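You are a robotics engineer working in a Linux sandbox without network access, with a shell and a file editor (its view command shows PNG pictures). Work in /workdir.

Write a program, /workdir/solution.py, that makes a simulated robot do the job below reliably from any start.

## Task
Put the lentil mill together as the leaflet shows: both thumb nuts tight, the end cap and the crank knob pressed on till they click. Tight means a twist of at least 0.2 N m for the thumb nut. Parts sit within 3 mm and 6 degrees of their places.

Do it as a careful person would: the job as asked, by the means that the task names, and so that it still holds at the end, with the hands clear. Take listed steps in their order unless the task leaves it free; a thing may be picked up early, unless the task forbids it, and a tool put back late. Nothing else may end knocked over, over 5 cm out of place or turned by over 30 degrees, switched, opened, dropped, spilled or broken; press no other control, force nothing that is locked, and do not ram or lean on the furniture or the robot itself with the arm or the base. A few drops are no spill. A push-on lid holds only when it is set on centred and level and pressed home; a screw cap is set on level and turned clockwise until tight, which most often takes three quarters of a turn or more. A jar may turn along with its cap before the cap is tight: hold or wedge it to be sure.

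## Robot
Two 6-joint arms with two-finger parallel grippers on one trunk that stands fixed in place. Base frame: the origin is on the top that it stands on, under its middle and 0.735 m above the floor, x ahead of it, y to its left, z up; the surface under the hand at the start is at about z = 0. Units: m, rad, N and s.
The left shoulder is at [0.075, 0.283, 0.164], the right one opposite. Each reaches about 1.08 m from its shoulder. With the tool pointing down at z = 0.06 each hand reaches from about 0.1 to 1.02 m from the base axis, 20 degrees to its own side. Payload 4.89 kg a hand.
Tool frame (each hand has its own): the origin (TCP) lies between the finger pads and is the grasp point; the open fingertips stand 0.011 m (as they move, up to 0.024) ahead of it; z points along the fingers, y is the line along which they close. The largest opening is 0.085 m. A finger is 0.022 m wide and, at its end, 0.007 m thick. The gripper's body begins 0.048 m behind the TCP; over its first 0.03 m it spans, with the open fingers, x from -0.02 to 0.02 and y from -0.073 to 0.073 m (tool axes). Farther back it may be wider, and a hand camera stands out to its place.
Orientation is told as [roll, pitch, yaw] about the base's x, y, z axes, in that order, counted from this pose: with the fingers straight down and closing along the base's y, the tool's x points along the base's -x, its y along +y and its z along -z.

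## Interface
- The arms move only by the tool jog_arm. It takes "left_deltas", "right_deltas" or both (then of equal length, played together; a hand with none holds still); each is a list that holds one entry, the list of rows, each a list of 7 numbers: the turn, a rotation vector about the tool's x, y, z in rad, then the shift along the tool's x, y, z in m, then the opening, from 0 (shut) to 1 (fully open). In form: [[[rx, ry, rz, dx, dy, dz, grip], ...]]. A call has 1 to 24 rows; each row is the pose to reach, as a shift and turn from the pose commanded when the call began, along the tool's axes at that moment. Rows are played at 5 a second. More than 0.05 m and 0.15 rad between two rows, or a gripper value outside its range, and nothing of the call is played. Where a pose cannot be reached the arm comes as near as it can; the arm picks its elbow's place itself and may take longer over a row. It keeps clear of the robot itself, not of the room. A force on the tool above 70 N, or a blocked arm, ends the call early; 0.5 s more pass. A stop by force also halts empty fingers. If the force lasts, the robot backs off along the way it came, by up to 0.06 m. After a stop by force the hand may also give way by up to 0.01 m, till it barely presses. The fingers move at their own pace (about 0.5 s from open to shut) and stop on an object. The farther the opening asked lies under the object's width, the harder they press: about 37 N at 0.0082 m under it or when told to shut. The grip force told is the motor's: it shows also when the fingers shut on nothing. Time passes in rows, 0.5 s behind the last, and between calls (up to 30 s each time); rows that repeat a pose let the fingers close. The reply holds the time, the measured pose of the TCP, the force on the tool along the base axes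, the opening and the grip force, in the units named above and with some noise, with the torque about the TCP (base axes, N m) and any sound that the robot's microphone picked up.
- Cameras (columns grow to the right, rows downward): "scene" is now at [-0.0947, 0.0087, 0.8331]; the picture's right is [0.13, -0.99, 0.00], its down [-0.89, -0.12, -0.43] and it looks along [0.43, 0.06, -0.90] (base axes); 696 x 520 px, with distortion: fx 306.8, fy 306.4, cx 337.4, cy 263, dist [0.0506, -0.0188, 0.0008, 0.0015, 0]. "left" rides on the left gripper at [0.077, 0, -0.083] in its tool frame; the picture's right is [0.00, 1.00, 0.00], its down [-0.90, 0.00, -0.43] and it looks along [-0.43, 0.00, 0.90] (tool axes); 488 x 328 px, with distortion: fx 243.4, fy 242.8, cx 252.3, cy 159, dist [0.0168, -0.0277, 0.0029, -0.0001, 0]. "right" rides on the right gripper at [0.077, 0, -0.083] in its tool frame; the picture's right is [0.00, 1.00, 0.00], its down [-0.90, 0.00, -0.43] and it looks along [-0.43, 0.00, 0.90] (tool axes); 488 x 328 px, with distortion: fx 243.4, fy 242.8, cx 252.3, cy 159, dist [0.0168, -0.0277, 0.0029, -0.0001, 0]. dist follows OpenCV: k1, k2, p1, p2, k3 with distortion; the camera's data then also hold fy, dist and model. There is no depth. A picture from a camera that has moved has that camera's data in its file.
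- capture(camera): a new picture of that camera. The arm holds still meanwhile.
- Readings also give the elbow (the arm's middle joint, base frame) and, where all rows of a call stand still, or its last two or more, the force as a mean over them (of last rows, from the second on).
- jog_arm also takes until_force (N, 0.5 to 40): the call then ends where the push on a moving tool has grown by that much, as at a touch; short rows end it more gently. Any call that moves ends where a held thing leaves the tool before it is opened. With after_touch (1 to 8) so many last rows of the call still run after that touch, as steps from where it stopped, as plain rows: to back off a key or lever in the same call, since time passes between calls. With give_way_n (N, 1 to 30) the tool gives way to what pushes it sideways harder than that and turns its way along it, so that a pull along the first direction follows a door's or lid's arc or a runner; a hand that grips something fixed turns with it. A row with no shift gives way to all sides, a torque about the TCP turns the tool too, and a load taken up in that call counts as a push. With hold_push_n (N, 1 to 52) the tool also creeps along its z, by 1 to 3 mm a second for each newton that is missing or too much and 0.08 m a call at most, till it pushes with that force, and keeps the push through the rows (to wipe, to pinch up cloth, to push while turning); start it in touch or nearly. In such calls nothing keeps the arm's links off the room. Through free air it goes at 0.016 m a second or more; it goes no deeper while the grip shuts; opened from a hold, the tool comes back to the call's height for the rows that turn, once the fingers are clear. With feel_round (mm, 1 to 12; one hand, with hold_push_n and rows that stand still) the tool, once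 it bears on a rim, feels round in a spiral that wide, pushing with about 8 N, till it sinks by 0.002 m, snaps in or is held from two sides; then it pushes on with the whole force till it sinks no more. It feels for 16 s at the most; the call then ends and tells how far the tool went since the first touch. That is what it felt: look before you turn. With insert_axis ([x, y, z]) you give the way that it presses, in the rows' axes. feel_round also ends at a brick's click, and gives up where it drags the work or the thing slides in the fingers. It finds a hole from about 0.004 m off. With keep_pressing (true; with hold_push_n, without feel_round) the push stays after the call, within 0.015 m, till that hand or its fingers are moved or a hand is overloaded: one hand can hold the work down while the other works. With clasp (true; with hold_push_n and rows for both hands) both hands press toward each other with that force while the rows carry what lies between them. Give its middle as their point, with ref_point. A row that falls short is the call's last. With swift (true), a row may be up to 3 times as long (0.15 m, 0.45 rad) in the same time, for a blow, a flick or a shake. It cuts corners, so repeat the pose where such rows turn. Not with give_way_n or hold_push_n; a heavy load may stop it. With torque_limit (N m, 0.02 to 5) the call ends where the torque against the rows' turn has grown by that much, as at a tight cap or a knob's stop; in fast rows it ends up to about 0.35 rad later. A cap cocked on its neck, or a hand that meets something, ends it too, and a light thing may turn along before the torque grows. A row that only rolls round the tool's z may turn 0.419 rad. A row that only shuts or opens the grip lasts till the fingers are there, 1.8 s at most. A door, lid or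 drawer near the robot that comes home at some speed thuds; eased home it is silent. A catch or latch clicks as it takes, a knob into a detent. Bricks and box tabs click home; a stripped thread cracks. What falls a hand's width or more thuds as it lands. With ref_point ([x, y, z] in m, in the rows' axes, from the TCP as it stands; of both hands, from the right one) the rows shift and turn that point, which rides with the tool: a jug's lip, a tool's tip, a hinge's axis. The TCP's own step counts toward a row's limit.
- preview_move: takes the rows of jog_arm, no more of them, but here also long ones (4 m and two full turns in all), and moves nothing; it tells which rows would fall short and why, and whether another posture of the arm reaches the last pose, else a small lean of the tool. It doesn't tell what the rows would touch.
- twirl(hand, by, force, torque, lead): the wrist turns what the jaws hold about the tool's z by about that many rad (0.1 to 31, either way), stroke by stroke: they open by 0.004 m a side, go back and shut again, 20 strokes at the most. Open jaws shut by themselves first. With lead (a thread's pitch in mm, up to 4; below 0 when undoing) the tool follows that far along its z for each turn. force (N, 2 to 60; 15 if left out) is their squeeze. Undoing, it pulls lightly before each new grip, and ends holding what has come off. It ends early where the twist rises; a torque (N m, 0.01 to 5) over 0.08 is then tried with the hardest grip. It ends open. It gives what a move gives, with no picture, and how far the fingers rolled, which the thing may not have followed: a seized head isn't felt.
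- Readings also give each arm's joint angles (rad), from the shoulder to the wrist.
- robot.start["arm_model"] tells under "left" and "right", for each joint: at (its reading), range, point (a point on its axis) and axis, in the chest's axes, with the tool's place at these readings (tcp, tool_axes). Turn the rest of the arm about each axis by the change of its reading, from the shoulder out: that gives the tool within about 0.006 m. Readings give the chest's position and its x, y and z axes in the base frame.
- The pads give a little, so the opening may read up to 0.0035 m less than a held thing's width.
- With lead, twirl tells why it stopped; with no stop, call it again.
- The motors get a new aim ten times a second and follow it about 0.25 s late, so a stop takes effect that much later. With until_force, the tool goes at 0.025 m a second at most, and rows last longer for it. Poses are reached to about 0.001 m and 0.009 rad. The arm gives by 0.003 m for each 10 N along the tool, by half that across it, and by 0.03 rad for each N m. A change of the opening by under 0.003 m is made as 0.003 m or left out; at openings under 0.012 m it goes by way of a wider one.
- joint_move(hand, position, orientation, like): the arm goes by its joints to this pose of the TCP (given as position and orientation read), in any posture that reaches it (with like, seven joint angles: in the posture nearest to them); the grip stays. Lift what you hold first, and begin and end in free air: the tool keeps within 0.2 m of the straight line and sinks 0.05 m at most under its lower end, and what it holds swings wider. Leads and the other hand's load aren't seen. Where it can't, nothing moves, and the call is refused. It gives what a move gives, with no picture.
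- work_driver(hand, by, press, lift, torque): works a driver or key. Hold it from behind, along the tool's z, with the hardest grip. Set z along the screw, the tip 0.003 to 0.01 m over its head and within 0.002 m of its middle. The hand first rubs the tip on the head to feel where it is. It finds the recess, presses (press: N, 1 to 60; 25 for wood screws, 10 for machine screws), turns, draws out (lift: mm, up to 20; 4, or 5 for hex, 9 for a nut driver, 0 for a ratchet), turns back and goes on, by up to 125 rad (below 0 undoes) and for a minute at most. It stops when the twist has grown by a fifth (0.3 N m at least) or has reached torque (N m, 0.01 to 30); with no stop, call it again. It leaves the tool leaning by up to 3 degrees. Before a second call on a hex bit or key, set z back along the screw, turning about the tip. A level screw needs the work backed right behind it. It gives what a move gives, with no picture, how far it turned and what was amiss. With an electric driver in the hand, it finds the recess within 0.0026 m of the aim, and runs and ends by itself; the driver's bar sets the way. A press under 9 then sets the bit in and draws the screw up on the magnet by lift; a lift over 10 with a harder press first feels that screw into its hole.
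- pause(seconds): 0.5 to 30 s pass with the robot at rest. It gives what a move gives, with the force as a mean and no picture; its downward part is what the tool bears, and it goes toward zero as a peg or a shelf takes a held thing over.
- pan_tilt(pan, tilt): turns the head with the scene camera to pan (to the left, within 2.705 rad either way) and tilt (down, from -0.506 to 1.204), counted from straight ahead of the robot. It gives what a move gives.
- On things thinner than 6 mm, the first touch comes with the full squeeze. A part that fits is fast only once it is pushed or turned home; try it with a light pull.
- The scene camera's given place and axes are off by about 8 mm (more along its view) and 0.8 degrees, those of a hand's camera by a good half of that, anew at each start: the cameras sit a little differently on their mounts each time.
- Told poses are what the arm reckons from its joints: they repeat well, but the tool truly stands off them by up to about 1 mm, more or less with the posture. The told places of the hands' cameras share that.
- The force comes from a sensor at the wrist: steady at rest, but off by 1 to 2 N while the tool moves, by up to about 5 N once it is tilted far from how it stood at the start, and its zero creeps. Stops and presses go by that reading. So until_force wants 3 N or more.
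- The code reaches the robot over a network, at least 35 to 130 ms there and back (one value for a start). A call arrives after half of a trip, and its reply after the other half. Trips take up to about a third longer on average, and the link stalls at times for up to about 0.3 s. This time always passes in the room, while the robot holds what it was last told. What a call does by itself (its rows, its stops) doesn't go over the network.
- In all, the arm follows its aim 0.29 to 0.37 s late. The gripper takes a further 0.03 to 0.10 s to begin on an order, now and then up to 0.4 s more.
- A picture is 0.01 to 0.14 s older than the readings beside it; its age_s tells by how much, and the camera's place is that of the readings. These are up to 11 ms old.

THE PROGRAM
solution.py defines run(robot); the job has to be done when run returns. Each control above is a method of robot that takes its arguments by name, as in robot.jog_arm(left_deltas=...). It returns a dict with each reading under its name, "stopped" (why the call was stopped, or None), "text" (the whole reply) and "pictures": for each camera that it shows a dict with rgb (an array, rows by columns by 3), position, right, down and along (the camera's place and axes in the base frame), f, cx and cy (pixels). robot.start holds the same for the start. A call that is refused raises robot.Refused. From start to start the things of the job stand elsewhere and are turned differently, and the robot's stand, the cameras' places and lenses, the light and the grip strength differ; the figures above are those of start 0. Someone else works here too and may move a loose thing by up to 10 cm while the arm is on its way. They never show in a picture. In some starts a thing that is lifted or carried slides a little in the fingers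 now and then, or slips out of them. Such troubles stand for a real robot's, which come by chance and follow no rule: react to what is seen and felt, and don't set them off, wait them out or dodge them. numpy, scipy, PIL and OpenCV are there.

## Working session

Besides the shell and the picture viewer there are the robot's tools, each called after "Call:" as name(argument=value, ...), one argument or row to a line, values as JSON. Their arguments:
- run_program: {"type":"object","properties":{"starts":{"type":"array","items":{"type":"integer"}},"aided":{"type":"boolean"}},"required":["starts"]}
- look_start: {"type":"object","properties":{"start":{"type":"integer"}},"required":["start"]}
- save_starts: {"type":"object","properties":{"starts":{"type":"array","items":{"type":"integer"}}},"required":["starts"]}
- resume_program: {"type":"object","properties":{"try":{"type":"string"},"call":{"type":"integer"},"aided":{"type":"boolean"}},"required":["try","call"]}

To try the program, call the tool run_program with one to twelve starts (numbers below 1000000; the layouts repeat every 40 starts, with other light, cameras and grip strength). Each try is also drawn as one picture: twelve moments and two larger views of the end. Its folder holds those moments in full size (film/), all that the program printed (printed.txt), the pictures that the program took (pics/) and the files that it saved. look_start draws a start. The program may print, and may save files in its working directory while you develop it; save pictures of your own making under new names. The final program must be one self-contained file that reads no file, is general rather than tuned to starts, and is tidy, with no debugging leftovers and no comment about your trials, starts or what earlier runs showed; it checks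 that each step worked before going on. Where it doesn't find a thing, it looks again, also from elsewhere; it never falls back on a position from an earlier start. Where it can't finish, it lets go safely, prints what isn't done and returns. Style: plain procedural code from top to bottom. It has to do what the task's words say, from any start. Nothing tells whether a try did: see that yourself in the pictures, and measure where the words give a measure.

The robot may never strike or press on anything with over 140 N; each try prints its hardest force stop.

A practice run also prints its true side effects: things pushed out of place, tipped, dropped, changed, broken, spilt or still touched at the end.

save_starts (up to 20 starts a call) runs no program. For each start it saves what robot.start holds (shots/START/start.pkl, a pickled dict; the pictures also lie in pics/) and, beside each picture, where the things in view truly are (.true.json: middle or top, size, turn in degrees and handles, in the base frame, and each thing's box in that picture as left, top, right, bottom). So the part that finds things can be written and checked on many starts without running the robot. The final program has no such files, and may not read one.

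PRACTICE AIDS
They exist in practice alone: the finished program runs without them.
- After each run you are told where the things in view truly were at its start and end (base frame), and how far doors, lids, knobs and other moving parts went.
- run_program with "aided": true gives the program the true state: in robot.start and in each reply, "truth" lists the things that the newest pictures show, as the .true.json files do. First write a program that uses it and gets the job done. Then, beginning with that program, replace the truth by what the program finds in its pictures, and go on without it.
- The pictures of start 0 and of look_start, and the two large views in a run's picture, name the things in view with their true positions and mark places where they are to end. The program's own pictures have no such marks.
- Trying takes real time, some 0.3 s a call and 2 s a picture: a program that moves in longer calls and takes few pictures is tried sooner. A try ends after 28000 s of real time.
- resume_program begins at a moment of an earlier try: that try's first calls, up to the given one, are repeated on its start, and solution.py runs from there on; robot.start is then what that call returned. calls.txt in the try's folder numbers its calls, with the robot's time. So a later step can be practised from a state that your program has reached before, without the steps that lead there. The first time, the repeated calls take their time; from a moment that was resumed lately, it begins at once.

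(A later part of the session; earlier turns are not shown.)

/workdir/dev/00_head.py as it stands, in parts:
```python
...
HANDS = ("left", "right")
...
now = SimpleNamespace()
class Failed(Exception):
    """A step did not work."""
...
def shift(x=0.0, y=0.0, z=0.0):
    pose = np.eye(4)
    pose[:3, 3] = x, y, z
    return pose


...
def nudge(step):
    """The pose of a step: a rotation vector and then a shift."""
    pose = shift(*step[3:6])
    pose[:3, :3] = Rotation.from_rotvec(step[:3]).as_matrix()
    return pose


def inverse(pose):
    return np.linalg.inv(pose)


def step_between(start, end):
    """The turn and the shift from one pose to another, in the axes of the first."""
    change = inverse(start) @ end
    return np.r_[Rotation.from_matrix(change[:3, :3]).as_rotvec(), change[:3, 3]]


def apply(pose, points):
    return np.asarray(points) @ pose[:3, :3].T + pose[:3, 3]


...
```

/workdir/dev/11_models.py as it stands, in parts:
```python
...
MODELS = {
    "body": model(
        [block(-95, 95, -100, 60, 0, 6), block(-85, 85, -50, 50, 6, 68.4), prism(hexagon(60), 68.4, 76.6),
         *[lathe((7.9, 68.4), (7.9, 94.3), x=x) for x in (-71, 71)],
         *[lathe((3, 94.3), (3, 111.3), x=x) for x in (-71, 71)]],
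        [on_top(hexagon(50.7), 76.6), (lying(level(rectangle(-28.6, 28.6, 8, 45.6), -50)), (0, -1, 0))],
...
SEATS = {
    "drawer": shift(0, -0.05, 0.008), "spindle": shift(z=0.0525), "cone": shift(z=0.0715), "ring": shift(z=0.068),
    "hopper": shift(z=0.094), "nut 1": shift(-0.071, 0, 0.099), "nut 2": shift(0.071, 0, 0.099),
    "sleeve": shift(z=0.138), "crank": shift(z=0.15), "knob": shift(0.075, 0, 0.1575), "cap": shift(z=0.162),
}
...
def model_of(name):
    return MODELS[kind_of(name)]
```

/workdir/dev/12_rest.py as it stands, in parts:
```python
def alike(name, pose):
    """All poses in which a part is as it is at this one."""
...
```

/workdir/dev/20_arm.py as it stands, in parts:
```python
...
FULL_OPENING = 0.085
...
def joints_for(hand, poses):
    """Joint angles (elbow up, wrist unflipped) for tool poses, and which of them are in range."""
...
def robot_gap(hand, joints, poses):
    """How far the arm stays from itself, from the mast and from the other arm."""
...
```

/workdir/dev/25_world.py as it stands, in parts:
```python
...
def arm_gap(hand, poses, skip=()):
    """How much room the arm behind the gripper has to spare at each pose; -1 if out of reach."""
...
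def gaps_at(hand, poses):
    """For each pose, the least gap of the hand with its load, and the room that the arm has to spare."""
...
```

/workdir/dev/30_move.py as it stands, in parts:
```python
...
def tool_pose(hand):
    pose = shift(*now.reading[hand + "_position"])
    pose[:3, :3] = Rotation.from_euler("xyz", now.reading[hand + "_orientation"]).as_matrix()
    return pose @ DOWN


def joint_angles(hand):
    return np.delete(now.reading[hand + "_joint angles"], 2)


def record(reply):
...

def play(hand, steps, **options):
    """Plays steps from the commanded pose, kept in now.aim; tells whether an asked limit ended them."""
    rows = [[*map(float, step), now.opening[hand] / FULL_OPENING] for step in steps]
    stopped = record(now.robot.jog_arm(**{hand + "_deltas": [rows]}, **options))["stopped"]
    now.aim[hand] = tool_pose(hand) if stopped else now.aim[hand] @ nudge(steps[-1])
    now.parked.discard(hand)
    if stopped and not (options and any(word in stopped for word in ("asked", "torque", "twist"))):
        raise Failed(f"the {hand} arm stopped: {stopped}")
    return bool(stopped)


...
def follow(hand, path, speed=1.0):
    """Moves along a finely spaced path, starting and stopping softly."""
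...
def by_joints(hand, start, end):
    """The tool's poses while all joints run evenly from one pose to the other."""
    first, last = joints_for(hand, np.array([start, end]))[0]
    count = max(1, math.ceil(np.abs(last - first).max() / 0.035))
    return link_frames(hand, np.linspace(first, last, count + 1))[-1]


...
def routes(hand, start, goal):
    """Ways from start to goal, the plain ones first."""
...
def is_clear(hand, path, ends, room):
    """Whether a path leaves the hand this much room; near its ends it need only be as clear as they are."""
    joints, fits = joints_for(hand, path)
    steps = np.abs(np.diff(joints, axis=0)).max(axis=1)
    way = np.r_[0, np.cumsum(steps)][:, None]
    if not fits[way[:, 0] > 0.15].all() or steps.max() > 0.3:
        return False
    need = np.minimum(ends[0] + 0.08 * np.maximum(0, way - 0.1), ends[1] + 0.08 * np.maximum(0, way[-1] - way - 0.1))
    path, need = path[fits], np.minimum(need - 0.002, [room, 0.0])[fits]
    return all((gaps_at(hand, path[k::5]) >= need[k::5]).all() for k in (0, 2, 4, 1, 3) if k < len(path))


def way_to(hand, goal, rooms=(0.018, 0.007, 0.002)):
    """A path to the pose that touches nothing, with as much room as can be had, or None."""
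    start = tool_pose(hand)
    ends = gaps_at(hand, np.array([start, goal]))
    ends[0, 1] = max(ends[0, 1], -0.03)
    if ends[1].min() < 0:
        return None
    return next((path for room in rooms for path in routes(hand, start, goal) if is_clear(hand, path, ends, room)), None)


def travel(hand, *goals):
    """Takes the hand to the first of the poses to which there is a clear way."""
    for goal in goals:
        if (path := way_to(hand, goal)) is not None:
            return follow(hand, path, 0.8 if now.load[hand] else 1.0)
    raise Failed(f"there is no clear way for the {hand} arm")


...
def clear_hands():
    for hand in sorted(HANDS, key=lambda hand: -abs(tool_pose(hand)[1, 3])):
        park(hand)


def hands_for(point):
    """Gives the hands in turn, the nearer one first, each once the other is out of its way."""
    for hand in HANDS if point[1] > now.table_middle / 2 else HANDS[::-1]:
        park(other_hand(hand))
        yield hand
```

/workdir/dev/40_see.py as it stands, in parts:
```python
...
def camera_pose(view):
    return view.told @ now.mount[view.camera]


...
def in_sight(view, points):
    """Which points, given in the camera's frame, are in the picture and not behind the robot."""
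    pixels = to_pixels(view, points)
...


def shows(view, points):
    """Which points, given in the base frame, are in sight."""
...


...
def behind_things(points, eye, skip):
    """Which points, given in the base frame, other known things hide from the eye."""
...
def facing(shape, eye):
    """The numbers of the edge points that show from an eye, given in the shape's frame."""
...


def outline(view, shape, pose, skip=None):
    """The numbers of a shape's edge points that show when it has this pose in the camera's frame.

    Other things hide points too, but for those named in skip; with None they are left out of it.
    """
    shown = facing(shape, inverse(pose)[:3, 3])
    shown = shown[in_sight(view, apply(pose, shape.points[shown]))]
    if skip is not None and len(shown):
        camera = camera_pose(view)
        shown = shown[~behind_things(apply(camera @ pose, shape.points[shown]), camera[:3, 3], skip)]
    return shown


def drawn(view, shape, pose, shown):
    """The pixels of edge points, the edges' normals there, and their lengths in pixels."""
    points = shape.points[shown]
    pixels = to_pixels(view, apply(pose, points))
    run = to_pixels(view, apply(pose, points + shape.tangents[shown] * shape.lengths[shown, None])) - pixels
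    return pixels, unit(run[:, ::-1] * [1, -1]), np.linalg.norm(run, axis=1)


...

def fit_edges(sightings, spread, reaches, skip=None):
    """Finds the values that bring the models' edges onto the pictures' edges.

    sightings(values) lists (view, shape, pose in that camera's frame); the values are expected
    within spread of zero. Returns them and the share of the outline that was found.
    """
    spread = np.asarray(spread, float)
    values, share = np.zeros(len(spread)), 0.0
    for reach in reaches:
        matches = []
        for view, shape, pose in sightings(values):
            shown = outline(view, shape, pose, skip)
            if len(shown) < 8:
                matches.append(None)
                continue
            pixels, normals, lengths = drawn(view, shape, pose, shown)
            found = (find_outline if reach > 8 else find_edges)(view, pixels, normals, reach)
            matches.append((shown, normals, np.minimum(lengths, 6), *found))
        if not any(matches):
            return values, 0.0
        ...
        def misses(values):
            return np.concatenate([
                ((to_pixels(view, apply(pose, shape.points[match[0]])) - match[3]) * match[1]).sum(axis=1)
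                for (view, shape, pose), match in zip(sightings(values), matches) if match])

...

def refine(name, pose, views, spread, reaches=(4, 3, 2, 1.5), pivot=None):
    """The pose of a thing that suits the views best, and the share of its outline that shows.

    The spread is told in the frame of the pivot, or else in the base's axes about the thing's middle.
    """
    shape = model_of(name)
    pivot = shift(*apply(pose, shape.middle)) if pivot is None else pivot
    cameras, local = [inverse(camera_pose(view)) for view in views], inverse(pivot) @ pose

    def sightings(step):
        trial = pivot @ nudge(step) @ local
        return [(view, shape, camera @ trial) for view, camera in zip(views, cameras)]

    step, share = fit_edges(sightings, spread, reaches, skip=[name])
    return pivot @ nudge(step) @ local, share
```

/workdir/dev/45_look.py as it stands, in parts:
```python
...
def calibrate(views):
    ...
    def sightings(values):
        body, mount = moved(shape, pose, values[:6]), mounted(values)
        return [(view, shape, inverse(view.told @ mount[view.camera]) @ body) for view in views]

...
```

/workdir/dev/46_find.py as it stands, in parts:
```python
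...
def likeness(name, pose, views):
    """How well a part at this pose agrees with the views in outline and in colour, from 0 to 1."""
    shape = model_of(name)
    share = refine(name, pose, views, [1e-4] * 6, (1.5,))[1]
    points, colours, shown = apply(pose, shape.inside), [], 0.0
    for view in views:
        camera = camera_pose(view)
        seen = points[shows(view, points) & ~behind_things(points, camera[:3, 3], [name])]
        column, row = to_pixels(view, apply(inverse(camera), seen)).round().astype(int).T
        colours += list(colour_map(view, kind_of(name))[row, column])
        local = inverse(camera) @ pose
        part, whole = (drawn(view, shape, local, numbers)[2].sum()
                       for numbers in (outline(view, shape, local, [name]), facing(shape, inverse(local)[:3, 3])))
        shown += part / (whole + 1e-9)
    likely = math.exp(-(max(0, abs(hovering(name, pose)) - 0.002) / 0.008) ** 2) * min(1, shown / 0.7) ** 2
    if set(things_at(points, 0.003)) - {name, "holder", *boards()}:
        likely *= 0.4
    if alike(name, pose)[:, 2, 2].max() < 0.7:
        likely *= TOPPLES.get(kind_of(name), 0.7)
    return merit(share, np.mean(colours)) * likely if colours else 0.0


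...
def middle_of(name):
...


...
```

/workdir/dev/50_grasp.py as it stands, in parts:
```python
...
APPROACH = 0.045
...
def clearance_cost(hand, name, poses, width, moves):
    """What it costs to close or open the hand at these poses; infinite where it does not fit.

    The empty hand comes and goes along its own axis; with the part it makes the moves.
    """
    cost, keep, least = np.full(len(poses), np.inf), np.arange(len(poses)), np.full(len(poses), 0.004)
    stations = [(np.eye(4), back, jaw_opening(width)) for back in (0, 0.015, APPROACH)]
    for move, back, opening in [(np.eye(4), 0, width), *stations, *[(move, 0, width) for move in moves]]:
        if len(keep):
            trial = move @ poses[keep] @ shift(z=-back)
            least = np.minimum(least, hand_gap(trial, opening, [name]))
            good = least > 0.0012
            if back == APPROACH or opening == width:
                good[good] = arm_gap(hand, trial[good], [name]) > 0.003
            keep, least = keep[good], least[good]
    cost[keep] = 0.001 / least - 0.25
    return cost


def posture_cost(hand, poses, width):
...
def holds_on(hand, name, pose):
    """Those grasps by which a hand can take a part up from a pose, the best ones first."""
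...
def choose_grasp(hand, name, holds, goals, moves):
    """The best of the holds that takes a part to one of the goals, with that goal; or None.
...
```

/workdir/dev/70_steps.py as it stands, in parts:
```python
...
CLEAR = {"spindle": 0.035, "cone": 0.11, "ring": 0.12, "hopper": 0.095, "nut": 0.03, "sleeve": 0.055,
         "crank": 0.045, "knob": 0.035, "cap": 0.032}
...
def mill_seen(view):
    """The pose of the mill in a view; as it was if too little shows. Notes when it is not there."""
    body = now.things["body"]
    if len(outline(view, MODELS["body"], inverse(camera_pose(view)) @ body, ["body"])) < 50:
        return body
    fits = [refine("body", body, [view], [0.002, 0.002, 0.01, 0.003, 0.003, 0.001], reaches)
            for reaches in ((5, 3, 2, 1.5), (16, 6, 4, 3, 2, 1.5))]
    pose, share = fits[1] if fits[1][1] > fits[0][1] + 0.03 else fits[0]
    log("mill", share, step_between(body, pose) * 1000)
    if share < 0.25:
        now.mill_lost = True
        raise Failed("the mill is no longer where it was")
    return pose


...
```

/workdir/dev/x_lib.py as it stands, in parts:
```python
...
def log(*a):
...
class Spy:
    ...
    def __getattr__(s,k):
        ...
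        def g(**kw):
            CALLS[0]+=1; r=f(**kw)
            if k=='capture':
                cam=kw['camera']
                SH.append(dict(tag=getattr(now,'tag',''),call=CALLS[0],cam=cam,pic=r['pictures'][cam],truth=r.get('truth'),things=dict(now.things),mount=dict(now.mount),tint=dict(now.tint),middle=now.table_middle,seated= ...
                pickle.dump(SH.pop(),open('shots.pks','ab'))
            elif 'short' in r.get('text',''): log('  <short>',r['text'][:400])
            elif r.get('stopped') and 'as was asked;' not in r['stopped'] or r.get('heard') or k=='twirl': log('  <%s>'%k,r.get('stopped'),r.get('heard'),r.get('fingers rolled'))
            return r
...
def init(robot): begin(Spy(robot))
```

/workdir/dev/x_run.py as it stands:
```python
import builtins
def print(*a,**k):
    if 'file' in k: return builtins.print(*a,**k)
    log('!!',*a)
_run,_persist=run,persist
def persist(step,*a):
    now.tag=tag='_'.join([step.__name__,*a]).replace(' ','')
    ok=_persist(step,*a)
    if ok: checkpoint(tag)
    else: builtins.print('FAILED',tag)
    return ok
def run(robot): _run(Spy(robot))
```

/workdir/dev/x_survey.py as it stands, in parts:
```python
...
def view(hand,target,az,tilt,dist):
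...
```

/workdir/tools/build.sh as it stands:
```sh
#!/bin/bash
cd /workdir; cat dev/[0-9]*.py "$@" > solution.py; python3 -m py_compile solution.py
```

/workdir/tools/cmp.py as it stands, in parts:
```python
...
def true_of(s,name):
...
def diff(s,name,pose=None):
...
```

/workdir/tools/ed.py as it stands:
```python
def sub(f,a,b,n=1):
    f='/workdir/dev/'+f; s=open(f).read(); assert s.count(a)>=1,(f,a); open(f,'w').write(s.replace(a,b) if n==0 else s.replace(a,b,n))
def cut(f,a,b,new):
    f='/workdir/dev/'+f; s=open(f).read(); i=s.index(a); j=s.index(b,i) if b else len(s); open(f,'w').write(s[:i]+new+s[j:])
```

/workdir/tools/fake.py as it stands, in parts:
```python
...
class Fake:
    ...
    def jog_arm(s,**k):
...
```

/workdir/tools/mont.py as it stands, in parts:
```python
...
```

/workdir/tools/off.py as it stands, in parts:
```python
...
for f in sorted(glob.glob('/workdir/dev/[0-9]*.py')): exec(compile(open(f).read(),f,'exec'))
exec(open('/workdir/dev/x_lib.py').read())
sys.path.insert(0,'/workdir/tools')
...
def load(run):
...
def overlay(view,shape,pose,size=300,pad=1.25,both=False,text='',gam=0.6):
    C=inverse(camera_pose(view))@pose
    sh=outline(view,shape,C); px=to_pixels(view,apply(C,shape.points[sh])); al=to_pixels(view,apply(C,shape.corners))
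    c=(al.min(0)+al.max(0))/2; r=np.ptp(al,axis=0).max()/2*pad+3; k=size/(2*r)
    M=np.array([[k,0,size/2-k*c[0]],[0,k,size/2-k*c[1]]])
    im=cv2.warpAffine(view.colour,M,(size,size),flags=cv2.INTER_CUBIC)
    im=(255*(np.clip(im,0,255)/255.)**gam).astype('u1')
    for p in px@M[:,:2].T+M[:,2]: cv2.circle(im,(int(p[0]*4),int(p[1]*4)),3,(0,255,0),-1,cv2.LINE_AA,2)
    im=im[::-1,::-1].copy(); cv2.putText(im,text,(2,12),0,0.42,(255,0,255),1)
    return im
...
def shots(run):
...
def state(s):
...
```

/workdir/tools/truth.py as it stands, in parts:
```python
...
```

View /workdir/runs/028_start20/film.png

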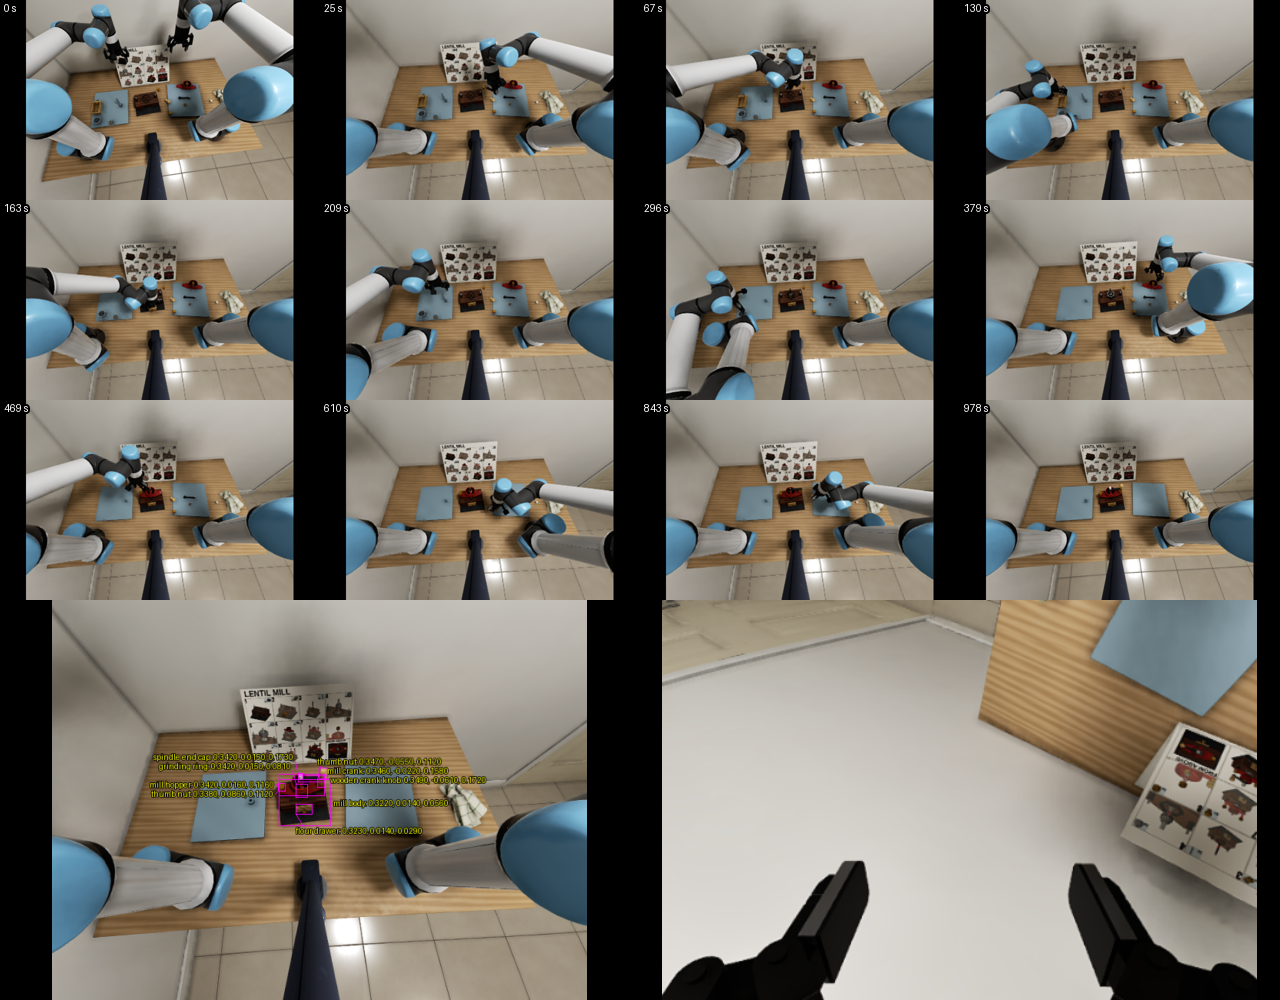

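```bash
cd /workdir && cat > /tmp/e.py <<'E'
exec(open('/workdir/tools/ed.py').read())
sub('40_see.py','''def outline(view, shape, pose, skip=None):
    """The numbers of a shape's edge points that show when it has this pose in the camera's frame.

    Other things hide points too, but for those named in skip; with None they are left out of it.
    """
    shown = facing(shape, inverse(pose)[:3, 3])
    shown = shown[in_sight(view, apply(pose, shape.points[shown]))]
    if skip is not None and len(shown):
        camera = camera_pose(view)
        shown = shown[~behind_things(apply(camera @ pose, shape.points[shown]), camera[:3, 3], skip)]
    return shown
''','''def outline(view, name, pose):
    """The numbers of a thing's edge points that show when it has this pose in the camera's frame."""
    shape, camera = model_of(name), camera_pose(view)
    shown = facing(shape, inverse(pose)[:3, 3])
    shown = shown[in_sight(view, apply(pose, shape.points[shown]))]
    if len(shown):
        shown = shown[~behind_things(apply(camera @ pose, shape.points[shown]), camera[:3, 3], [name])]
    return shown
''')
sub('40_see.py','def fit_edges(sightings, spread, reaches, skip=None):','def fit_edges(sightings, spread, reaches):')
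sub('40_see.py','lists (view, shape, pose in that','lists (view, name, pose in that')
sub('40_see.py','''        for view, shape, pose in sightings(values):
            shown = outline(view, shape, pose, skip)''','''        for view, name, pose in sightings(values):
            shown = outline(view, name, pose)''')
sub('40_see.py','drawn(view, shape, pose, shown)\n            found','drawn(view, model_of(name), pose, shown)\n            found')
sub('40_see.py','''apply(pose, shape.points[match[0]])) - match[3]) * match[1]).sum(axis=1)
                for (view, shape, pose), match''','''apply(pose, model_of(name).points[match[0]])) - match[3]) * match[1]).sum(axis=1)
                for (view, name, pose), match''')
cut('40_see.py','def refine(',None,'''def refine(name, pose, views, spread, reaches=(4, 3, 2, 1.5), pivot=None, riders=()):
    """The pose of a thing that suits the views best, and the share of its outline that shows.

    The spread is told in the frame of the pivot, or else in the base's axes about the thing's middle.
    Riders are other things that move with it.
    """
    pivot = shift(*apply(pose, model_of(name).middle)) if pivot is None else pivot
    cameras = [inverse(camera_pose(view)) @ pivot for view in views]
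    local = {name: inverse(pivot) @ pose, **{rider: inverse(pivot) @ now.things[rider] for rider in riders}}

    def sightings(step):
        change = nudge(step)
        return [(view, part, camera @ change @ local[part]) for view, camera in zip(views, cameras) for part in local]

    step, share = fit_edges(sightings, spread, reaches)
    return pivot @ nudge(step) @ local[name], share


''')
sub('45_look.py','[(view, shape, inverse(view.told','[(view, "body", inverse(view.told')
sub('46_find.py','outline(view, shape, local, [name])','outline(view, name, local)')
sub('70_steps.py','outline(view, MODELS["body"], inverse(camera_pose(view)) @ body, ["body"])','outline(view, "body", inverse(camera_pose(view)) @ body)')
E
python /tmp/e.py; sed -i 's/sh=outline(view,shape,C);/sh=facing(shape,inverse(C)[:3,3]); sh=sh[in_sight(view,apply(C,shape.points[sh]))];/' tools/off.py
cat > /tmp/a.py <<'E'
exec(open('/workdir/tools/cmp.py').read().split("if __name__")[0])
for runs in [['027_start20','028_start20'],['027_start6'],['027_start4']]:
    S=[s for r in runs for s in shots(r) if 'hopper' in s['seated']]
    out=[]
    for s in S:
        v=state(s); B=now.things['body']
        if not shows(v,apply(B,[0,0,0.14]))[0] or np.linalg.norm(v.told[:3,3]-apply(B,[0,0,0.14]))>0.27: continue
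        t=true_of(s,'body'); row=[]
        for riders in ([],['hopper'],[n for n in ('hopper','nut 1','nut 2') if n in now.seated and 'tighten' not in s['tag'] and 'nut' not in s['tag'] or n=='hopper']):
            p,sh=refine('body',B,[v],[0.002,0.002,0.01,0.003,0.003,0.001],(5,3,2,1.5),riders=riders)
            row+=[*(apply(p,[0,0,0.15])*1000),sh]
        out.append(row); 
        if runs[0]=='027_start20': print(s['call'],s['cam'][0],s['tag'][:14].ljust(14),np.array(row).round(1))
    out=np.array(out); print(runs,len(out),'mean',out.mean(0).round(1),'\n std',out.std(0).round(2))
E
python /tmp/a.py
```

```text
176 r put_on_nut1    [342.8  16.1 151.    0.6 342.3  16.5 151.7   0.6 342.3  16.5 151.7   0.6]
182 r put_on_nut1    [342.8  16.4 151.2   0.6 342.6  16.8 151.7   0.7 342.6  16.8 151.7   0.7]
242 r put_on_nut2    [342.5  16.3 151.1   0.7 341.7  16.5 151.7   0.6 341.7  16.5 151.7   0.6]
245 r tighten_nut2   [342.5  16.2 151.1   0.7 341.8  16.4 151.6   0.6 341.8  16.4 151.6   0.6]
280 r tighten_nut2   [342.2  16.4 151.1   0.7 341.7  16.7 151.8   0.6 341.7  16.7 151.8   0.6]
295 r put_on_sleeve  [342.3  15.7 150.8   0.7 341.8  16.2 151.2   0.7 341.8  16.2 151.1   0.7]
296 r put_on_sleeve  [342.4  15.7 150.7   0.7 341.8  16.1 151.1   0.7 341.9  16.1 151.1   0.7]
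295 r put_on_sleeve  [342.5  15.8 150.7   0.7 341.9  16.3 151.1   0.7 341.9  16.3 151.1   0.7]
302 r put_on_sleeve  [342.3  15.8 150.7   0.7 341.8  16.2 151.1   0.7 341.8  16.2 151.1   0.7]
317 r put_on_crank   [342.4  16.  150.8   0.8 341.6  16.1 151.2   0.7 341.6  16.  151.3   0.7]
324 r put_on_crank   [342.6  15.6 150.7   0.8 341.9  15.8 151.4   0.7 341.9  15.8 151.3   0.6]
372 r press_on_cap   [342.5  15.8 150.9   0.8 341.8  16.2 151.    0.7 341.8  16.2 151.2   0.7]
376 r press_on_cap   [342.7  16.2 150.9   0.8 342.1  16.6 151.1   0.7 342.1  16.6 151.2   0.6]
380 l press_on_cap   [342.9  15.1 150.5   0.5 342.6  15.3 150.6   0.5 342.7  15.3 150.6   0.6]
392 r press_on_cap   [342.7  15.8 151.1   0.8 342.2  16.2 151.5   0.7 342.2  16.2 151.6   0.7]
395 r point_crank    [342.8  15.9 150.4   0.7 342.   16.1 150.5   0.6 342.1  16.  150.5   0.6]
397 r point_crank    [343.4  16.  150.9   0.6 343.   15.9 151.3   0.6 343.   15.8 151.1   0.6]
['027_start20', '028_start20'] 17 mean [342.6  15.9 150.9   0.7 342.   16.2 151.3   0.6 342.1  16.2 151.3   0.6] 
 std [0.28 0.31 0.22 0.08 0.38 0.35 0.38 0.04 0.36 0.35 0.37 0.03]
['027_start6'] 5 mean [303.7 -11.3 151.5   0.7 303.8 -11.  151.9   0.6 303.8 -11.  151.9   0.6] 
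 std [0.84 0.57 0.35 0.11 0.85 0.57 0.23 0.09 0.85 0.57 0.23 0.09]
['027_start4'] 16 mean [335.3  -1.3 150.2   0.7 335.1  -1.7 150.4   0.7 335.1  -1.7 150.4   0.7] 
 std [0.23 0.36 0.24 0.09 0.25 0.3  0.22 0.06 0.25 0.3  0.22 0.06]
```

```bash
cd /workdir && cat > /tmp/e.py <<'E'
exec(open('/workdir/tools/ed.py').read())
cut('40_see.py','def refine(',None,'''def refine(name, pose, views, spread, reaches=(4, 3, 2, 1.5), pivot=None):
    """The pose of a thing that suits the views best, and the share of its outline that shows.

    The spread is told in the frame of the pivot, or else in the base's axes about the thing's middle.
    """
    pivot = shift(*apply(pose, model_of(name).middle)) if pivot is None else pivot
    cameras, local = [inverse(camera_pose(view)) for view in views], inverse(pivot) @ pose

    def sightings(step):
        trial = pivot @ nudge(step) @ local
        return [(view, name, camera @ trial) for view, camera in zip(views, cameras)]

    step, share = fit_edges(sightings, spread, reaches)
    return pivot @ nudge(step) @ local, share


''')
E
python /tmp/e.py; cat > /tmp/a.py <<'E'
exec(open('/workdir/tools/cmp.py').read().split("if __name__")[0])
c,d=pickle.load(open('runs/027_start6/cp_clear_hands.pkl','rb'))
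S=[s for s in shots('027_start6') if s['call']==394][0]; v=state(S); now.things=d['things']
print(joint_angles('right'),joint_angles('left'),middle_of('sleeve'))
now.opening={h:0.085 for h in HANDS}
body=now.things['body']; moves=np.array([shift(z=share*CLEAR['sleeve']) for share in (0.3,1)])
g=choose_grasp('right','sleeve',holds_on('right','sleeve',now.things['sleeve']),alike('sleeve',body@SEATS['sleeve']),moves)
goal=now.things['sleeve']@g.tool@shift(z=-APPROACH)
path=way_to('right',goal); J=joints_for('right',path)[0]; G=gaps_at('right',path)
for k in range(0,len(path),6): print(k,J[k],(G[k]*1000).round(),path[k][:3,3])
print(len(path),J[-1],G[-1]*1000)
pickle.dump((d['things'],d['table_middle'],tool_pose('right'),path),open('/tmp/short.pkl','wb'))
E
python /tmp/a.py; cat dev/x_prev.py
```

```text
[-0.   -0.5   2.63  1.83  1.75  2.64] [ 0.3  -0.15  0.8   0.85  2.15  0.  ] [ 0.3  -0.01  0.15]
0 [-0.   -0.5   2.64  1.83  1.75  2.64] [37. 34.] [ 0.21 -0.33  0.07]
6 [-0.   -0.58  2.56  1.68  1.75  2.64] [50. 33.] [ 0.21 -0.33  0.1 ]
12 [ 0.02 -0.6   2.49  1.59  1.74  2.57] [50. 35.] [ 0.22 -0.32  0.13]
18 [ 0.08 -0.55  2.45  1.62  1.73  2.36] [50. 35.] [ 0.23 -0.31  0.14]
24 [ 0.14 -0.51  2.4   1.65  1.71  2.15] [50. 35.] [ 0.25 -0.29  0.15]
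30 [ 0.2  -0.46  2.36  1.67  1.7   1.94] [50. 35.] [ 0.26 -0.28  0.16]
36 [ 0.25 -0.41  2.32  1.7   1.69  1.73] [50. 35.] [ 0.27 -0.25  0.17]
42 [ 0.31 -0.37  2.27  1.73  1.67  1.52] [50. 35.] [ 0.29 -0.23  0.18]
48 [ 0.37 -0.32  2.23  1.76  1.66  1.31] [50. 35.] [ 0.3  -0.21  0.18]
54 [ 0.43 -0.28  2.19  1.78  1.64  1.1 ] [50. 35.] [ 0.3  -0.18  0.19]
60 [ 0.49 -0.23  2.14  1.81  1.63  0.89] [50. 35.] [ 0.31 -0.15  0.2 ]
66 [ 0.55 -0.18  2.1   1.84  1.61  0.68] [50. 35.] [ 0.31 -0.12  0.2 ]
72 [ 0.61 -0.14  2.05  1.86  1.6   0.47] [31. 35.] [ 0.31 -0.09  0.21]
78 [ 0.67 -0.09  2.01  1.89  1.59  0.26] [21. 35.] [ 0.31 -0.06  0.21]
84 [ 0.73 -0.05  1.97  1.92  1.57  0.05] [38. 35.] [ 0.31 -0.02  0.21]
90 [ 0.75 -0.03  1.95  1.93  1.57 -0.02] [48. 35.] [ 0.3  -0.01  0.21]
91 [ 0.75 -0.03  1.95  1.93  1.57 -0.02] [48.14 35.  ]
import pickle
def run(robot):
    now.robot=robot; now.reading=dict(robot.start); now.opening={h:0.085 for h in HANDS}
    rng=np.random.default_rng(0)
    out=[]
    for h,g in (('left',shift(0.45,0.5,0.33)@DOWN),('right',shift(0.45,-0.3,0.25)@DOWN)):
        jog(h,straight(tool_pose(h),g,0.04)[1:])
    h='right'
    while len(out)<260:
        p=rng.uniform([0.08,-0.7,0.02],[0.45,0.25,0.3])
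        T=shift(*p)@turn('z',rng.uniform(-3.2,3.2))@turn('y',rng.uniform(-1.0,1.2))@turn('z',rng.choice([0,np.pi]))@DOWN
        q,ok=joints_for(h,T[None])
        if not ok[0]: continue
        g=robot_gap(h,q,T[None])[0]
        if not -0.05<g<0.02: continue
        Q=np.linspace(joint_angles(h),q[0],25)[1:]; P=link_frames(h,Q)[-1]
        if P[:,2,3].min()<0: continue
        try: r=robot.preview_move(**rows_to(h,P))
        except robot.Refused as e: print(e); continue
        out.append((Q,r['text']))
    pickle.dump((out,{k:v for k,v in now.reading.items() if k!='pictures'}),open('prev.pkl','wb'))
```

```bash
cd /workdir && sed -i "s/now.things=d\['things'\]/now.things=dict(S['things'])/" /tmp/a.py && python /tmp/a.py; python - <<'E'
exec(open('/workdir/tools/off.py').read())
c,d=pickle.load(open('/workdir/runs/027_start6/cp_clear_hands.pkl','rb'))
print(d['aim'].keys())
E
sed -n 393,399p runs/027_start6/calls.txt; ls runs/027_start6 | head -30
```

```text
[-0.   -0.5   2.63  1.83  1.75  2.64] [ 0.3  -0.15  0.8   0.85  2.15  0.  ] [ 0.2  -0.33  0.02]
0 [-0.   -0.5   2.64  1.83  1.75  2.64] [37. 34.] [ 0.21 -0.33  0.07]
6 [-0.04 -0.53  2.64  1.82  1.72  2.31] [42. 24.] [ 0.21 -0.33  0.07]
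12 [-0.08 -0.54  2.64  1.81  1.7   1.97] [39. 11.] [ 0.21 -0.33  0.07]
18 [-0.12 -0.54  2.63  1.79  1.68  1.64] [38.  3.] [ 0.22 -0.33  0.07]
24 [-0.15 -0.52  2.62  1.78  1.66  1.32] [38.  4.] [ 0.22 -0.33  0.07]
30 [-0.17 -0.49  2.61  1.76  1.65  1.01] [38. 16.] [ 0.22 -0.33  0.07]
36 [-0.17 -0.45  2.58  1.74  1.64  0.71] [39. 17.] [ 0.22 -0.33  0.08]
42 [-0.17 -0.41  2.56  1.72  1.64  0.42] [43. 18.] [ 0.23 -0.33  0.08]
48 [-0.16 -0.36  2.54  1.71  1.65  0.14] [48. 25.] [ 0.23 -0.33  0.08]
54 [-0.13 -0.32  2.51  1.7   1.66 -0.14] [50. 33.] [ 0.23 -0.33  0.08]
55 [-0.13 -0.32  2.51  1.7   1.66 -0.14] [50.   33.36]
dict_keys(['left', 'right'])
393 926.1 s jog_arm
394 926.2 s capture
395 933.1 s jog_arm
396 934.0 s jog_arm
397 938.9 s jog_arm
calls.txt
cp_clear_hands.pkl
cp_push_drawer.pkl
cp_put_on_cone.pkl
cp_put_on_hopper.pkl
cp_put_on_nut1.pkl
cp_put_on_nut2.pkl
cp_put_on_ring.pkl
cp_put_on_spindle.pkl
cp_start_drawer.pkl
cp_survey.pkl
cp_tighten_nut1.pkl
cp_tighten_nut2.pkl
film
film.png
log.txt
pics
printed.txt
shots.pks
solution.py
```

```bash
cd /workdir && cat > /tmp/e.py <<'E'
exec(open('/workdir/tools/ed.py').read())
sub('30_move.py','''def play(hand, steps, **options):
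    """Plays steps from the commanded pose, kept in now.aim; tells whether an asked limit ended them."""
    rows = [[*map(float, step), now.opening[hand] / FULL_OPENING] for step in steps]
    stopped = record(now.robot.jog_arm(**{hand + "_deltas": [rows]}, **options))["stopped"]
''','''def deltas(hand, steps):
    return {hand + "_deltas": [[[*map(float, step), now.opening[hand] / FULL_OPENING] for step in steps]]}


def play(hand, steps, **options):
    """Plays steps from the commanded pose, kept in now.aim; tells whether an asked limit ended them."""
    stopped = record(now.robot.jog_arm(**deltas(hand, steps), **options))["stopped"]
''')
sub('30_move.py','''np.minimum(need - 0.002, [room, 0.0])[fits]''','''np.minimum(need - 0.002, [room, room / 2 - 0.001])[fits]''')
sub('30_move.py','''def way_to(hand''','''def robot_agrees(hand, path):
    """Whether the robot's own guard lets the arm follow a path."""
    steps = [step_between(now.aim[hand], path[k]) for k in np.linspace(0, len(path) - 1, 25)[1:].round().astype(int)]
    return "fall short" not in now.robot.preview_move(**deltas(hand, steps))["text"]


def way_to(hand''')
sub('30_move.py','''    return next((path for room in rooms for path in routes(hand, start, goal) if is_clear(hand, path, ends, room)), None)
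''','''    clear = (path for room in rooms for path in routes(hand, start, goal) if is_clear(hand, path, ends, room))
    return next((path for path in itertools.islice(clear, 12)
                 if arm_gap(hand, path).min() > 0.015 or robot_agrees(hand, path)), None)
''')
sub('50_grasp.py','''            if back == APPROACH or opening == width:
                good[good] = arm_gap(hand, trial[good], [name]) > 0.003
            keep, least = keep[good], least[good]
    cost[keep] = 0.001 / least - 0.25
''','''            if back == APPROACH or opening == width:
                spare = arm_gap(hand, trial[good], [name])
                least[good] = np.minimum(least[good], 0.0006 + spare / 4)
                good[good] = spare > 0.003
            keep, least = keep[good], least[good]
    cost[keep] = 0.001 / least - 0.25
''')
sub('x_lib.py',"""            elif 'short' in r.get('text',''):""","""            elif 'short' in r.get('text','') or 'fell' in r.get('text',''):""")
E
python /tmp/e.py
cat > dev/x_m8.py <<'E'
def run(robot):
    init(robot); now.mount={c:np.eye(4) for c in('left','right','scene')}
    clear_hands()
    things,mid,start,path=pickle.load(open('/tmp/short.pkl','rb')) if os.path.exists('/tmp/short.pkl') else pickle.load(open('/workdir/tools/short.pkl','rb'))
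    h='right'
    lead=by_joints(h,tool_pose(h),start)
    P=[*lead[np.linspace(0,len(lead)-1,9)[1:].round().astype(int)],*path[np.linspace(0,len(path)-1,17)[1:].round().astype(int)]]
    r=robot.preview_move(**deltas(h,[step_between(now.aim[h],p) for p in P]))
    builtins.print(list(r.keys()),r['text'][:900])
    J=joints_for(h,np.array(P))[0]; builtins.print((robot_gap(h,J,np.array(P))*1000).round())
    r=robot.preview_move(**deltas(h,[step_between(now.aim[h],p) for p in P[:8]]))
    builtins.print(r['text'][:300])
E
cp /tmp/short.pkl tools/; tools/build.sh dev/x_lib.py dev/x_run.py dev/x_m8.py
```

```text
(no output)
```

Call:
run_program(
  starts=[6],
  aided=true,
)

```text
start 6: the program ran to its end; ended at 8 s after 4 calls; force stops 0; side effects: none; picture: runs/029_start6/film.png
truly, at the start (base frame, m): mill body middle [0.286, -0.01, 0.056], turned -92.0 degrees; flour drawer middle [0.36, 0.379, 0.031], turned -71.0 degrees; mill spindle middle [0.334, 0.216, 0.071], turned -84.0 degrees; grinding cone middle [0.356, 0.17, 0.022], turned -11.0 degrees; grinding ring middle [0.205, 0.234, 0.023], turned 105.0 degrees; mill hopper middle [0.416, -0.243, 0.032], turned 84.0 degrees; mill crank middle [0.327, -0.291, 0.021], turned -83.0 degrees; thumb nut middle [0.474, 0.014, 0.013], turned 154.0 degrees; spindle end cap middle [0.523, -0.315, 0.01], turned -77.0 degrees; wooden crank knob middle [0.187, -0.23, 0.024], turned 109.0 degrees; napkin middle [0.282, -0.594, 0.022], its own corners [[0.389, -0.596, 0.006], [0.291, -0.558, 0.001], [0.171, -0.568, 0.001], [0.261, -0.652, 0.001]], 16% lying open; lentil mill leaflet middle [0.63, 0.003, 0.133], turned -90.0 degrees
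truly, at the end (base frame, m): mill body middle [0.286, -0.01, 0.056], turned -92.0 degrees; flour drawer middle [0.36, 0.379, 0.031], turned -71.0 degrees; mill spindle middle [0.334, 0.216, 0.071], turned -84.0 degrees; grinding cone middle [0.356, 0.17, 0.022], turned -11.0 degrees; grinding ring middle [0.205, 0.234, 0.023], turned 105.0 degrees; mill hopper middle [0.416, -0.243, 0.032], turned 84.0 degrees; spacer sleeve middle [0.205, -0.333, 0.016], turned 29.0 degrees; mill crank middle [0.327, -0.291, 0.021], turned -83.0 degrees; thumb nut middle [0.474, 0.014, 0.013], turned 154.0 degrees; thumb nut middle [0.282, -0.492, 0.013], turned -139.0 degrees; spindle end cap middle [0.523, -0.315, 0.01], turned -77.0 degrees; wooden crank knob middle [0.187, -0.23, 0.024], turned 109.0 degrees
['stopped', 'text', 'every row is in reach', 'truth', 'pictures'] every row is in reach
[36. 38. 40. 43. 46. 48. 51. 34. 33. 21. 15.  7.  3.  2.  4.  9. 16. 20. 17. 17. 21. 24. 30. 33.]
every row is in reach
```

```bash
cd /workdir && cat > dev/x_m8.py <<'E'
def run(robot):
    init(robot); now.mount={c:np.eye(4) for c in('left','right','scene')}
    clear_hands()
    things,mid,start,path=pickle.load(open('/workdir/tools/short.pkl','rb'))
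    now.things=things; now.table_middle=mid; now.surveyed=True
    h='right'
    travel(h,start)
    _record=record
    def rec(r):
        builtins.print(r['clock'],r['stopped'],r['text'][:160].replace('\n',' | ') if r['stopped'] else '',np.array(r['right_joint angles'])); return _record(r)
    globals()['record']=rec
    try: follow(h,path)
    except Failed as e: builtins.print(e)
    builtins.print(now.reading['text'][:700])
E
tools/build.sh dev/x_lib.py dev/x_run.py dev/x_m8.py
```

```text
(no output)
```

Call:
run_program(
  starts=[6],
  aided=true,
)

```text
start 6: the program ran to its end; ended at 23 s after 6 calls; force stops 0; side effects: none; picture: runs/030_start6/film.png
truly, at the start (base frame, m): mill body middle [0.286, -0.01, 0.056], turned -92.0 degrees; flour drawer middle [0.36, 0.379, 0.031], turned -71.0 degrees; mill spindle middle [0.334, 0.216, 0.071], turned -84.0 degrees; grinding cone middle [0.356, 0.17, 0.022], turned -11.0 degrees; grinding ring middle [0.205, 0.234, 0.023], turned 105.0 degrees; mill hopper middle [0.416, -0.243, 0.032], turned 84.0 degrees; mill crank middle [0.327, -0.291, 0.021], turned -83.0 degrees; thumb nut middle [0.474, 0.014, 0.013], turned 154.0 degrees; spindle end cap middle [0.523, -0.315, 0.01], turned -77.0 degrees; wooden crank knob middle [0.187, -0.23, 0.024], turned 109.0 degrees; napkin middle [0.282, -0.594, 0.022], its own corners [[0.389, -0.596, 0.006], [0.291, -0.558, 0.001], [0.171, -0.568, 0.001], [0.261, -0.652, 0.001]], 16% lying open; lentil mill leaflet middle [0.63, 0.003, 0.133], turned -90.0 degrees
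truly, at the end (base frame, m): mill body middle [0.286, -0.01, 0.056], turned -92.0 degrees; flour drawer middle [0.36, 0.379, 0.031], turned -71.0 degrees; mill spindle middle [0.334, 0.216, 0.071], turned -84.0 degrees; grinding cone middle [0.356, 0.17, 0.022], turned -11.0 degrees; grinding ring middle [0.205, 0.234, 0.023], turned 105.0 degrees; mill hopper middle [0.416, -0.243, 0.032], turned 84.0 degrees; spacer sleeve middle [0.205, -0.333, 0.016], turned 29.0 degrees; mill crank middle [0.327, -0.291, 0.021], turned -83.0 degrees; thumb nut middle [0.474, 0.014, 0.013], turned 154.0 degrees; thumb nut middle [0.282, -0.492, 0.013], turned -139.0 degrees; spindle end cap middle [0.523, -0.315, 0.01], turned -77.0 degrees; wooden crank knob middle [0.187, -0.23, 0.024], turned 109.0 degrees; mill parts board middle [0.322, -0.295, 0.005], turned -83.0 degrees; napkin middle [0.282, -0.594, 0.022], its own corners [[0.389, -0.596, 0.006], [0.291, -0.558, 0.001], [0.171, -0.568, 0.001], [0.261, -0.652, 0.001]], 16% lying open
19.1 None  [-0.16 -0.51  0.    2.62  1.77  1.65  1.16]
22.8 None  [-0.14 -0.32  0.    2.52  1.7   1.67 -0.14]
clock: 22.8
left_position: [0.3573, 0.3267, 0.717]
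left_orientation: [0.581, -0.201, -0.302]
left_force: [-1.4, 0.0, -0.1]
left_torque: [0.04, -0.16, -0.1]
left_gripper_width: 0.085
left_gripper_force: 0.1
left_joint angles: [0.3, -0.154, 0.0, 0.806, 0.853, 2.15, -0.002]
left_elbow: [-0.0039, 0.4331, 0.5841]
right_position: [0.2308, -0.3314, 0.0794]
right_orientation: [-0.016, 0.504, 0.024]
right_force: [-1.4, 0.4, 0.4]
right_torque: [-0.06, -0.22, 0.02]
right_gripper_width: 0.085
right_gripper_force: 0.0
right_joint angles: [-0.14, -0.323, 0.0, 2.515, 1.695, 1.665, -0.143]
right_elbow: [-0.073, -0.3943, 0.5669]
right joints allow a turn about the tool's z of: [3.142, -2.793]
chest position:
```

```bash
cd /workdir && cat > /tmp/e.py <<'E'
exec(open('/workdir/tools/ed.py').read())
sub('30_move.py','''    """Gives the hands in turn, the nearer one first, each once the other is out of its way."""
    for hand in HANDS if point[1] > now.table_middle / 2 else HANDS[::-1]:''','''    """Gives the hands in turn, each once the other is out of its way: the nearer one first, but for every third try."""
    for hand in HANDS if (point[1] > now.table_middle / 2) != (now.attempt % 3 == 2) else HANDS[::-1]:''')
sub('x_run.py','''    ok=_persist(step,*a)
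''','''    def guarded(*a):
        try: return step(*a)
        except (Failed,now.robot.Refused): raise
        except Exception as e:
            import traceback; log('CRASH',traceback.format_exc()[-900:]); raise Failed('crash')
    guarded.__name__=step.__name__
    ok=_persist(guarded,*a)
''')
sub('x_lib.py',"""            elif 'short' in r.get('text','') or 'fell' in r.get('text',''): log('  <short>',r['text'][:400])""","""            elif 'short' in r.get('text','') or 'fell' in r.get('text',''): log('  <short>',k,[l[:300] for l in r['text'].split('\\n') if 'short' in l or 'fell' in l])""")
E
python /tmp/e.py; cat tools/fake.py tools/plan.py tools/two.sh
```

```text
# kinematic stand-in for the robot: checks planning offline (no pictures but the start ones)
exec(open('/workdir/tools/off.py').read())
class Fake:
    class Refused(Exception): pass
    def __init__(s,n):
        s.start=pickle.load(open(f'/workdir/shots/{n}/start.pkl','rb')); s.r=dict(s.start); now.reading=s.r; s.pose={h:tool_pose(h) for h in HANDS}; s.t=0
    def reply(s):
        r={'stopped':None,'text':'','clock':s.t,'heard':'snap'}
        for h in HANDS:
            P=s.pose[h]; r[h+'_position']=P[:3,3]; r[h+'_orientation']=Rotation.from_matrix((P@DOWN)[:3,:3]).as_euler('xyz')
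            r[h+'_joint angles']=np.insert(joints_for(h,P[None])[0][0],2,0)
        return r
    def jog_arm(s,**k):
        for h in HANDS:
            if h+'_deltas' in k: rows=k[h+'_deltas'][0]; s.pose[h]=s.pose[h]@nudge(np.array(rows[-1][:6])); s.t+=0.2*len(rows)+0.6
        return s.reply()
    def twirl(s,**k): s.t+=25; return {**s.reply(),'stopped':'torque'}
    def pan_tilt(s,**k): return s.reply()
    def capture(s,camera): return {'pictures':s.start['pictures']}
class Spy:
    def __new__(c,r): return r
# whole job with a kinematic robot and perfect perception
exec(open('/workdir/tools/fake.py').read())
from truth import layout
def world(n):
    T=layout(n)
    for run in glob.glob(f'/workdir/runs/0*_start{n}'):
        if run[14:17] in('009','010','024','025'):
            S=shots(run[14:]) if os.path.exists(run+'/shots.pks') else pickle.load(open(run+'/shots.pkl','rb')) if os.path.exists(run+'/shots.pkl') else []
            T+=[t for s in S[:15] for t in s.get('truth') or [] if 'size' in t]
    W={}; rng=np.random.default_rng(n); U=[]
    for t in sorted(T,key=lambda t:('board' not in t['name'],-t['centre'][1])):
        if any(u['name']==t['name'] and np.linalg.norm(np.subtract(u['centre'],t['centre']))<0.02 for u in U): continue
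        U.append(t); k=NAMES[t['name']]; name=k if k not in('nut','board') else k+(' 2' if k+' 1' in W else ' 1'); c=np.array(t['centre']); yaw=np.radians(t['yaw']); d=rng.uniform(0,6.28)
        if k=='board': c[2]=0.005
        if 3<t['tilt']<60:
            e=[(np.abs(apply(inverse(W[b]),c))[:2]-[.135,.15],W[b]) for b in W if 'board' in b]
            if e:
                o,B=min(e,key=lambda e:abs(e[0].max())); a=o.argmax(); v=B[:3,a]*np.sign(apply(inverse(B),c)[a]); d=math.atan2(v[1],v[0])
        W[name]=shift(*c)@turn('z',d)@turn('y',np.radians(t['tilt']))@turn('z',yaw-d)@shift(*-MODELS[k].middle)
    if 'spindle' not in W and 'board 1' in W: W['spindle']=W['board 1']@shift(.08,0,.01)
    W['holder']=shift(*W['spindle'][:2,3],0.01)
    return W
if os.path.exists('/workdir/tools/worlds.pkl'): WORLDS=pickle.load(open('/workdir/tools/worlds.pkl','rb'))
else: WORLDS={n:world(n) for n in range(40)}; pickle.dump(WORLDS,open('/workdir/tools/worlds.pkl','wb'))
def take_view(c): L['pics']+=1; return SimpleNamespace(told=tool_pose(c)@CAMERA,camera=c)
def best_fit(name,*a,**k):
    P=now.things[name]; low=apply(P,model_of(name).corners)[:,2].min()
    return shift(z=0.0034 if name in L['moved'] and (low<-0.002 or 0.005<low<0.008) else 0)@P,0.7
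likeness=lambda *a:0.7; settled=lambda n,p,v:(p,0.7); refine=lambda n,p,*a,**k:(p,0.7); shows=lambda v,p:np.ones(1); has_hold=lambda *a:True; mill_seen=lambda v:now.things["body"]
def log(*a):
    if a[0]=='aside': L['moved'].append(a[1]); print('[%s %s %d>%d]'%(a[1],a[2][0],math.degrees(a[4]),math.degrees(a[5])),end=' ')
    if a[0]=='pregrasp' and a[-1]>4.5: print('(%s %.1f)'%(a[1],a[-1]),end=' ')
_print=print
def job(n):
    global L; L={'pics':0,'moved':[]}; t0=time.time()
    init(Fake(n)); now.things=dict(WORLDS[n]); now.surveyed=True; now.mount={c:np.eye(4) for c in('left','right','scene')}
    nap=[t for m in os.listdir('/workdir/shots') if int(m)%40==n for f in glob.glob(f'/workdir/shots/{m}/pics/*.true.json') for t in json.load(open(f))['things'] if t['name']=='napkin']
    now.table_middle=(nap[0]['centre'][1]+0.594 if nap else round(now.things['leaflet'][1,3]/0.05)*0.05)-0.01
    print(n,end=': '); persist(clear_hands)
    for step in STEPS[1:]:
        name=step[1] if len(step)>1 else 'drawer' if 'drawer' in step[0].__name__ else 'knob'
        if name not in now.things or name in('knob','cap') and 'crank' not in now.things: print('-'+name,end=' '); continue
        if not persist(*step): print('FAILED',end=' '); break
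    persist(clear_hands); print('%dp %.0f/%.0fs'%(L['pics'],now.robot.t,time.time()-t0),flush=True)
import json
if len(sys.argv)>1:
    for n in ([int(a) for a in sys.argv[2:]] or list(range(40)))[int(sys.argv[1])::2]: job(n)
#!/bin/bash
export MALLOC_MMAP_THRESHOLD_=1000000000 MALLOC_TRIM_THRESHOLD_=1000000000 OMP_NUM_THREADS=1 OPENBLAS_NUM_THREADS=1; cd /workdir; f=$1; shift
python3 $f 0 "$@" > /tmp/a.txt 2>&1 & python3 $f 1 "$@" > /tmp/b.txt 2>&1; wait; cat /tmp/a.txt /tmp/b.txt
```

```bash
cd /workdir && sed -i "s/    def pan_tilt(s/    def preview_move(s,**k): return {'text':'every row is in reach'}\n    def pan_tilt(s/" tools/fake.py && timeout 560 tools/two.sh tools/plan.py 1 2 3 7 13 14 8 30 2>&1 | cut -c1-220
```

```text
/workdir/dev/30_move.py:38: UserWarning: Gimbal lock detected. Setting third angle to zero since it is not possible to uniquely determine all angles.
  stopped = record(now.robot.jog_arm(**deltas(hand, steps), **options))["stopped"]
1: [cap r 134>90] 65p 730/55s
3: [knob r 90>79] 65p 719/31s
13: 62p 676/29s
8: 62p 678/35s
2: [nut 2 r 180>70] 65p 688/54s
/workdir/dev/30_move.py:38: UserWarning: Gimbal lock detected. Setting third angle to zero since it is not possible to uniquely determine all angles.
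  stopped = record(now.robot.jog_arm(**deltas(hand, steps), **options))["stopped"]
7: [nut 1 r 180>70] (nut 1 4.6) 65p 723/32s
14: [sleeve r 90>90] 65p 689/45s
30: [cone l 0>0] [nut 1 r 0>0] 68p 740/31s
```

```bash
cd /workdir && tools/build.sh dev/x_lib.py dev/x_run.py && python -c "import ast;ast.parse(open('solution.py').read())"
```

```text
(no output)
```

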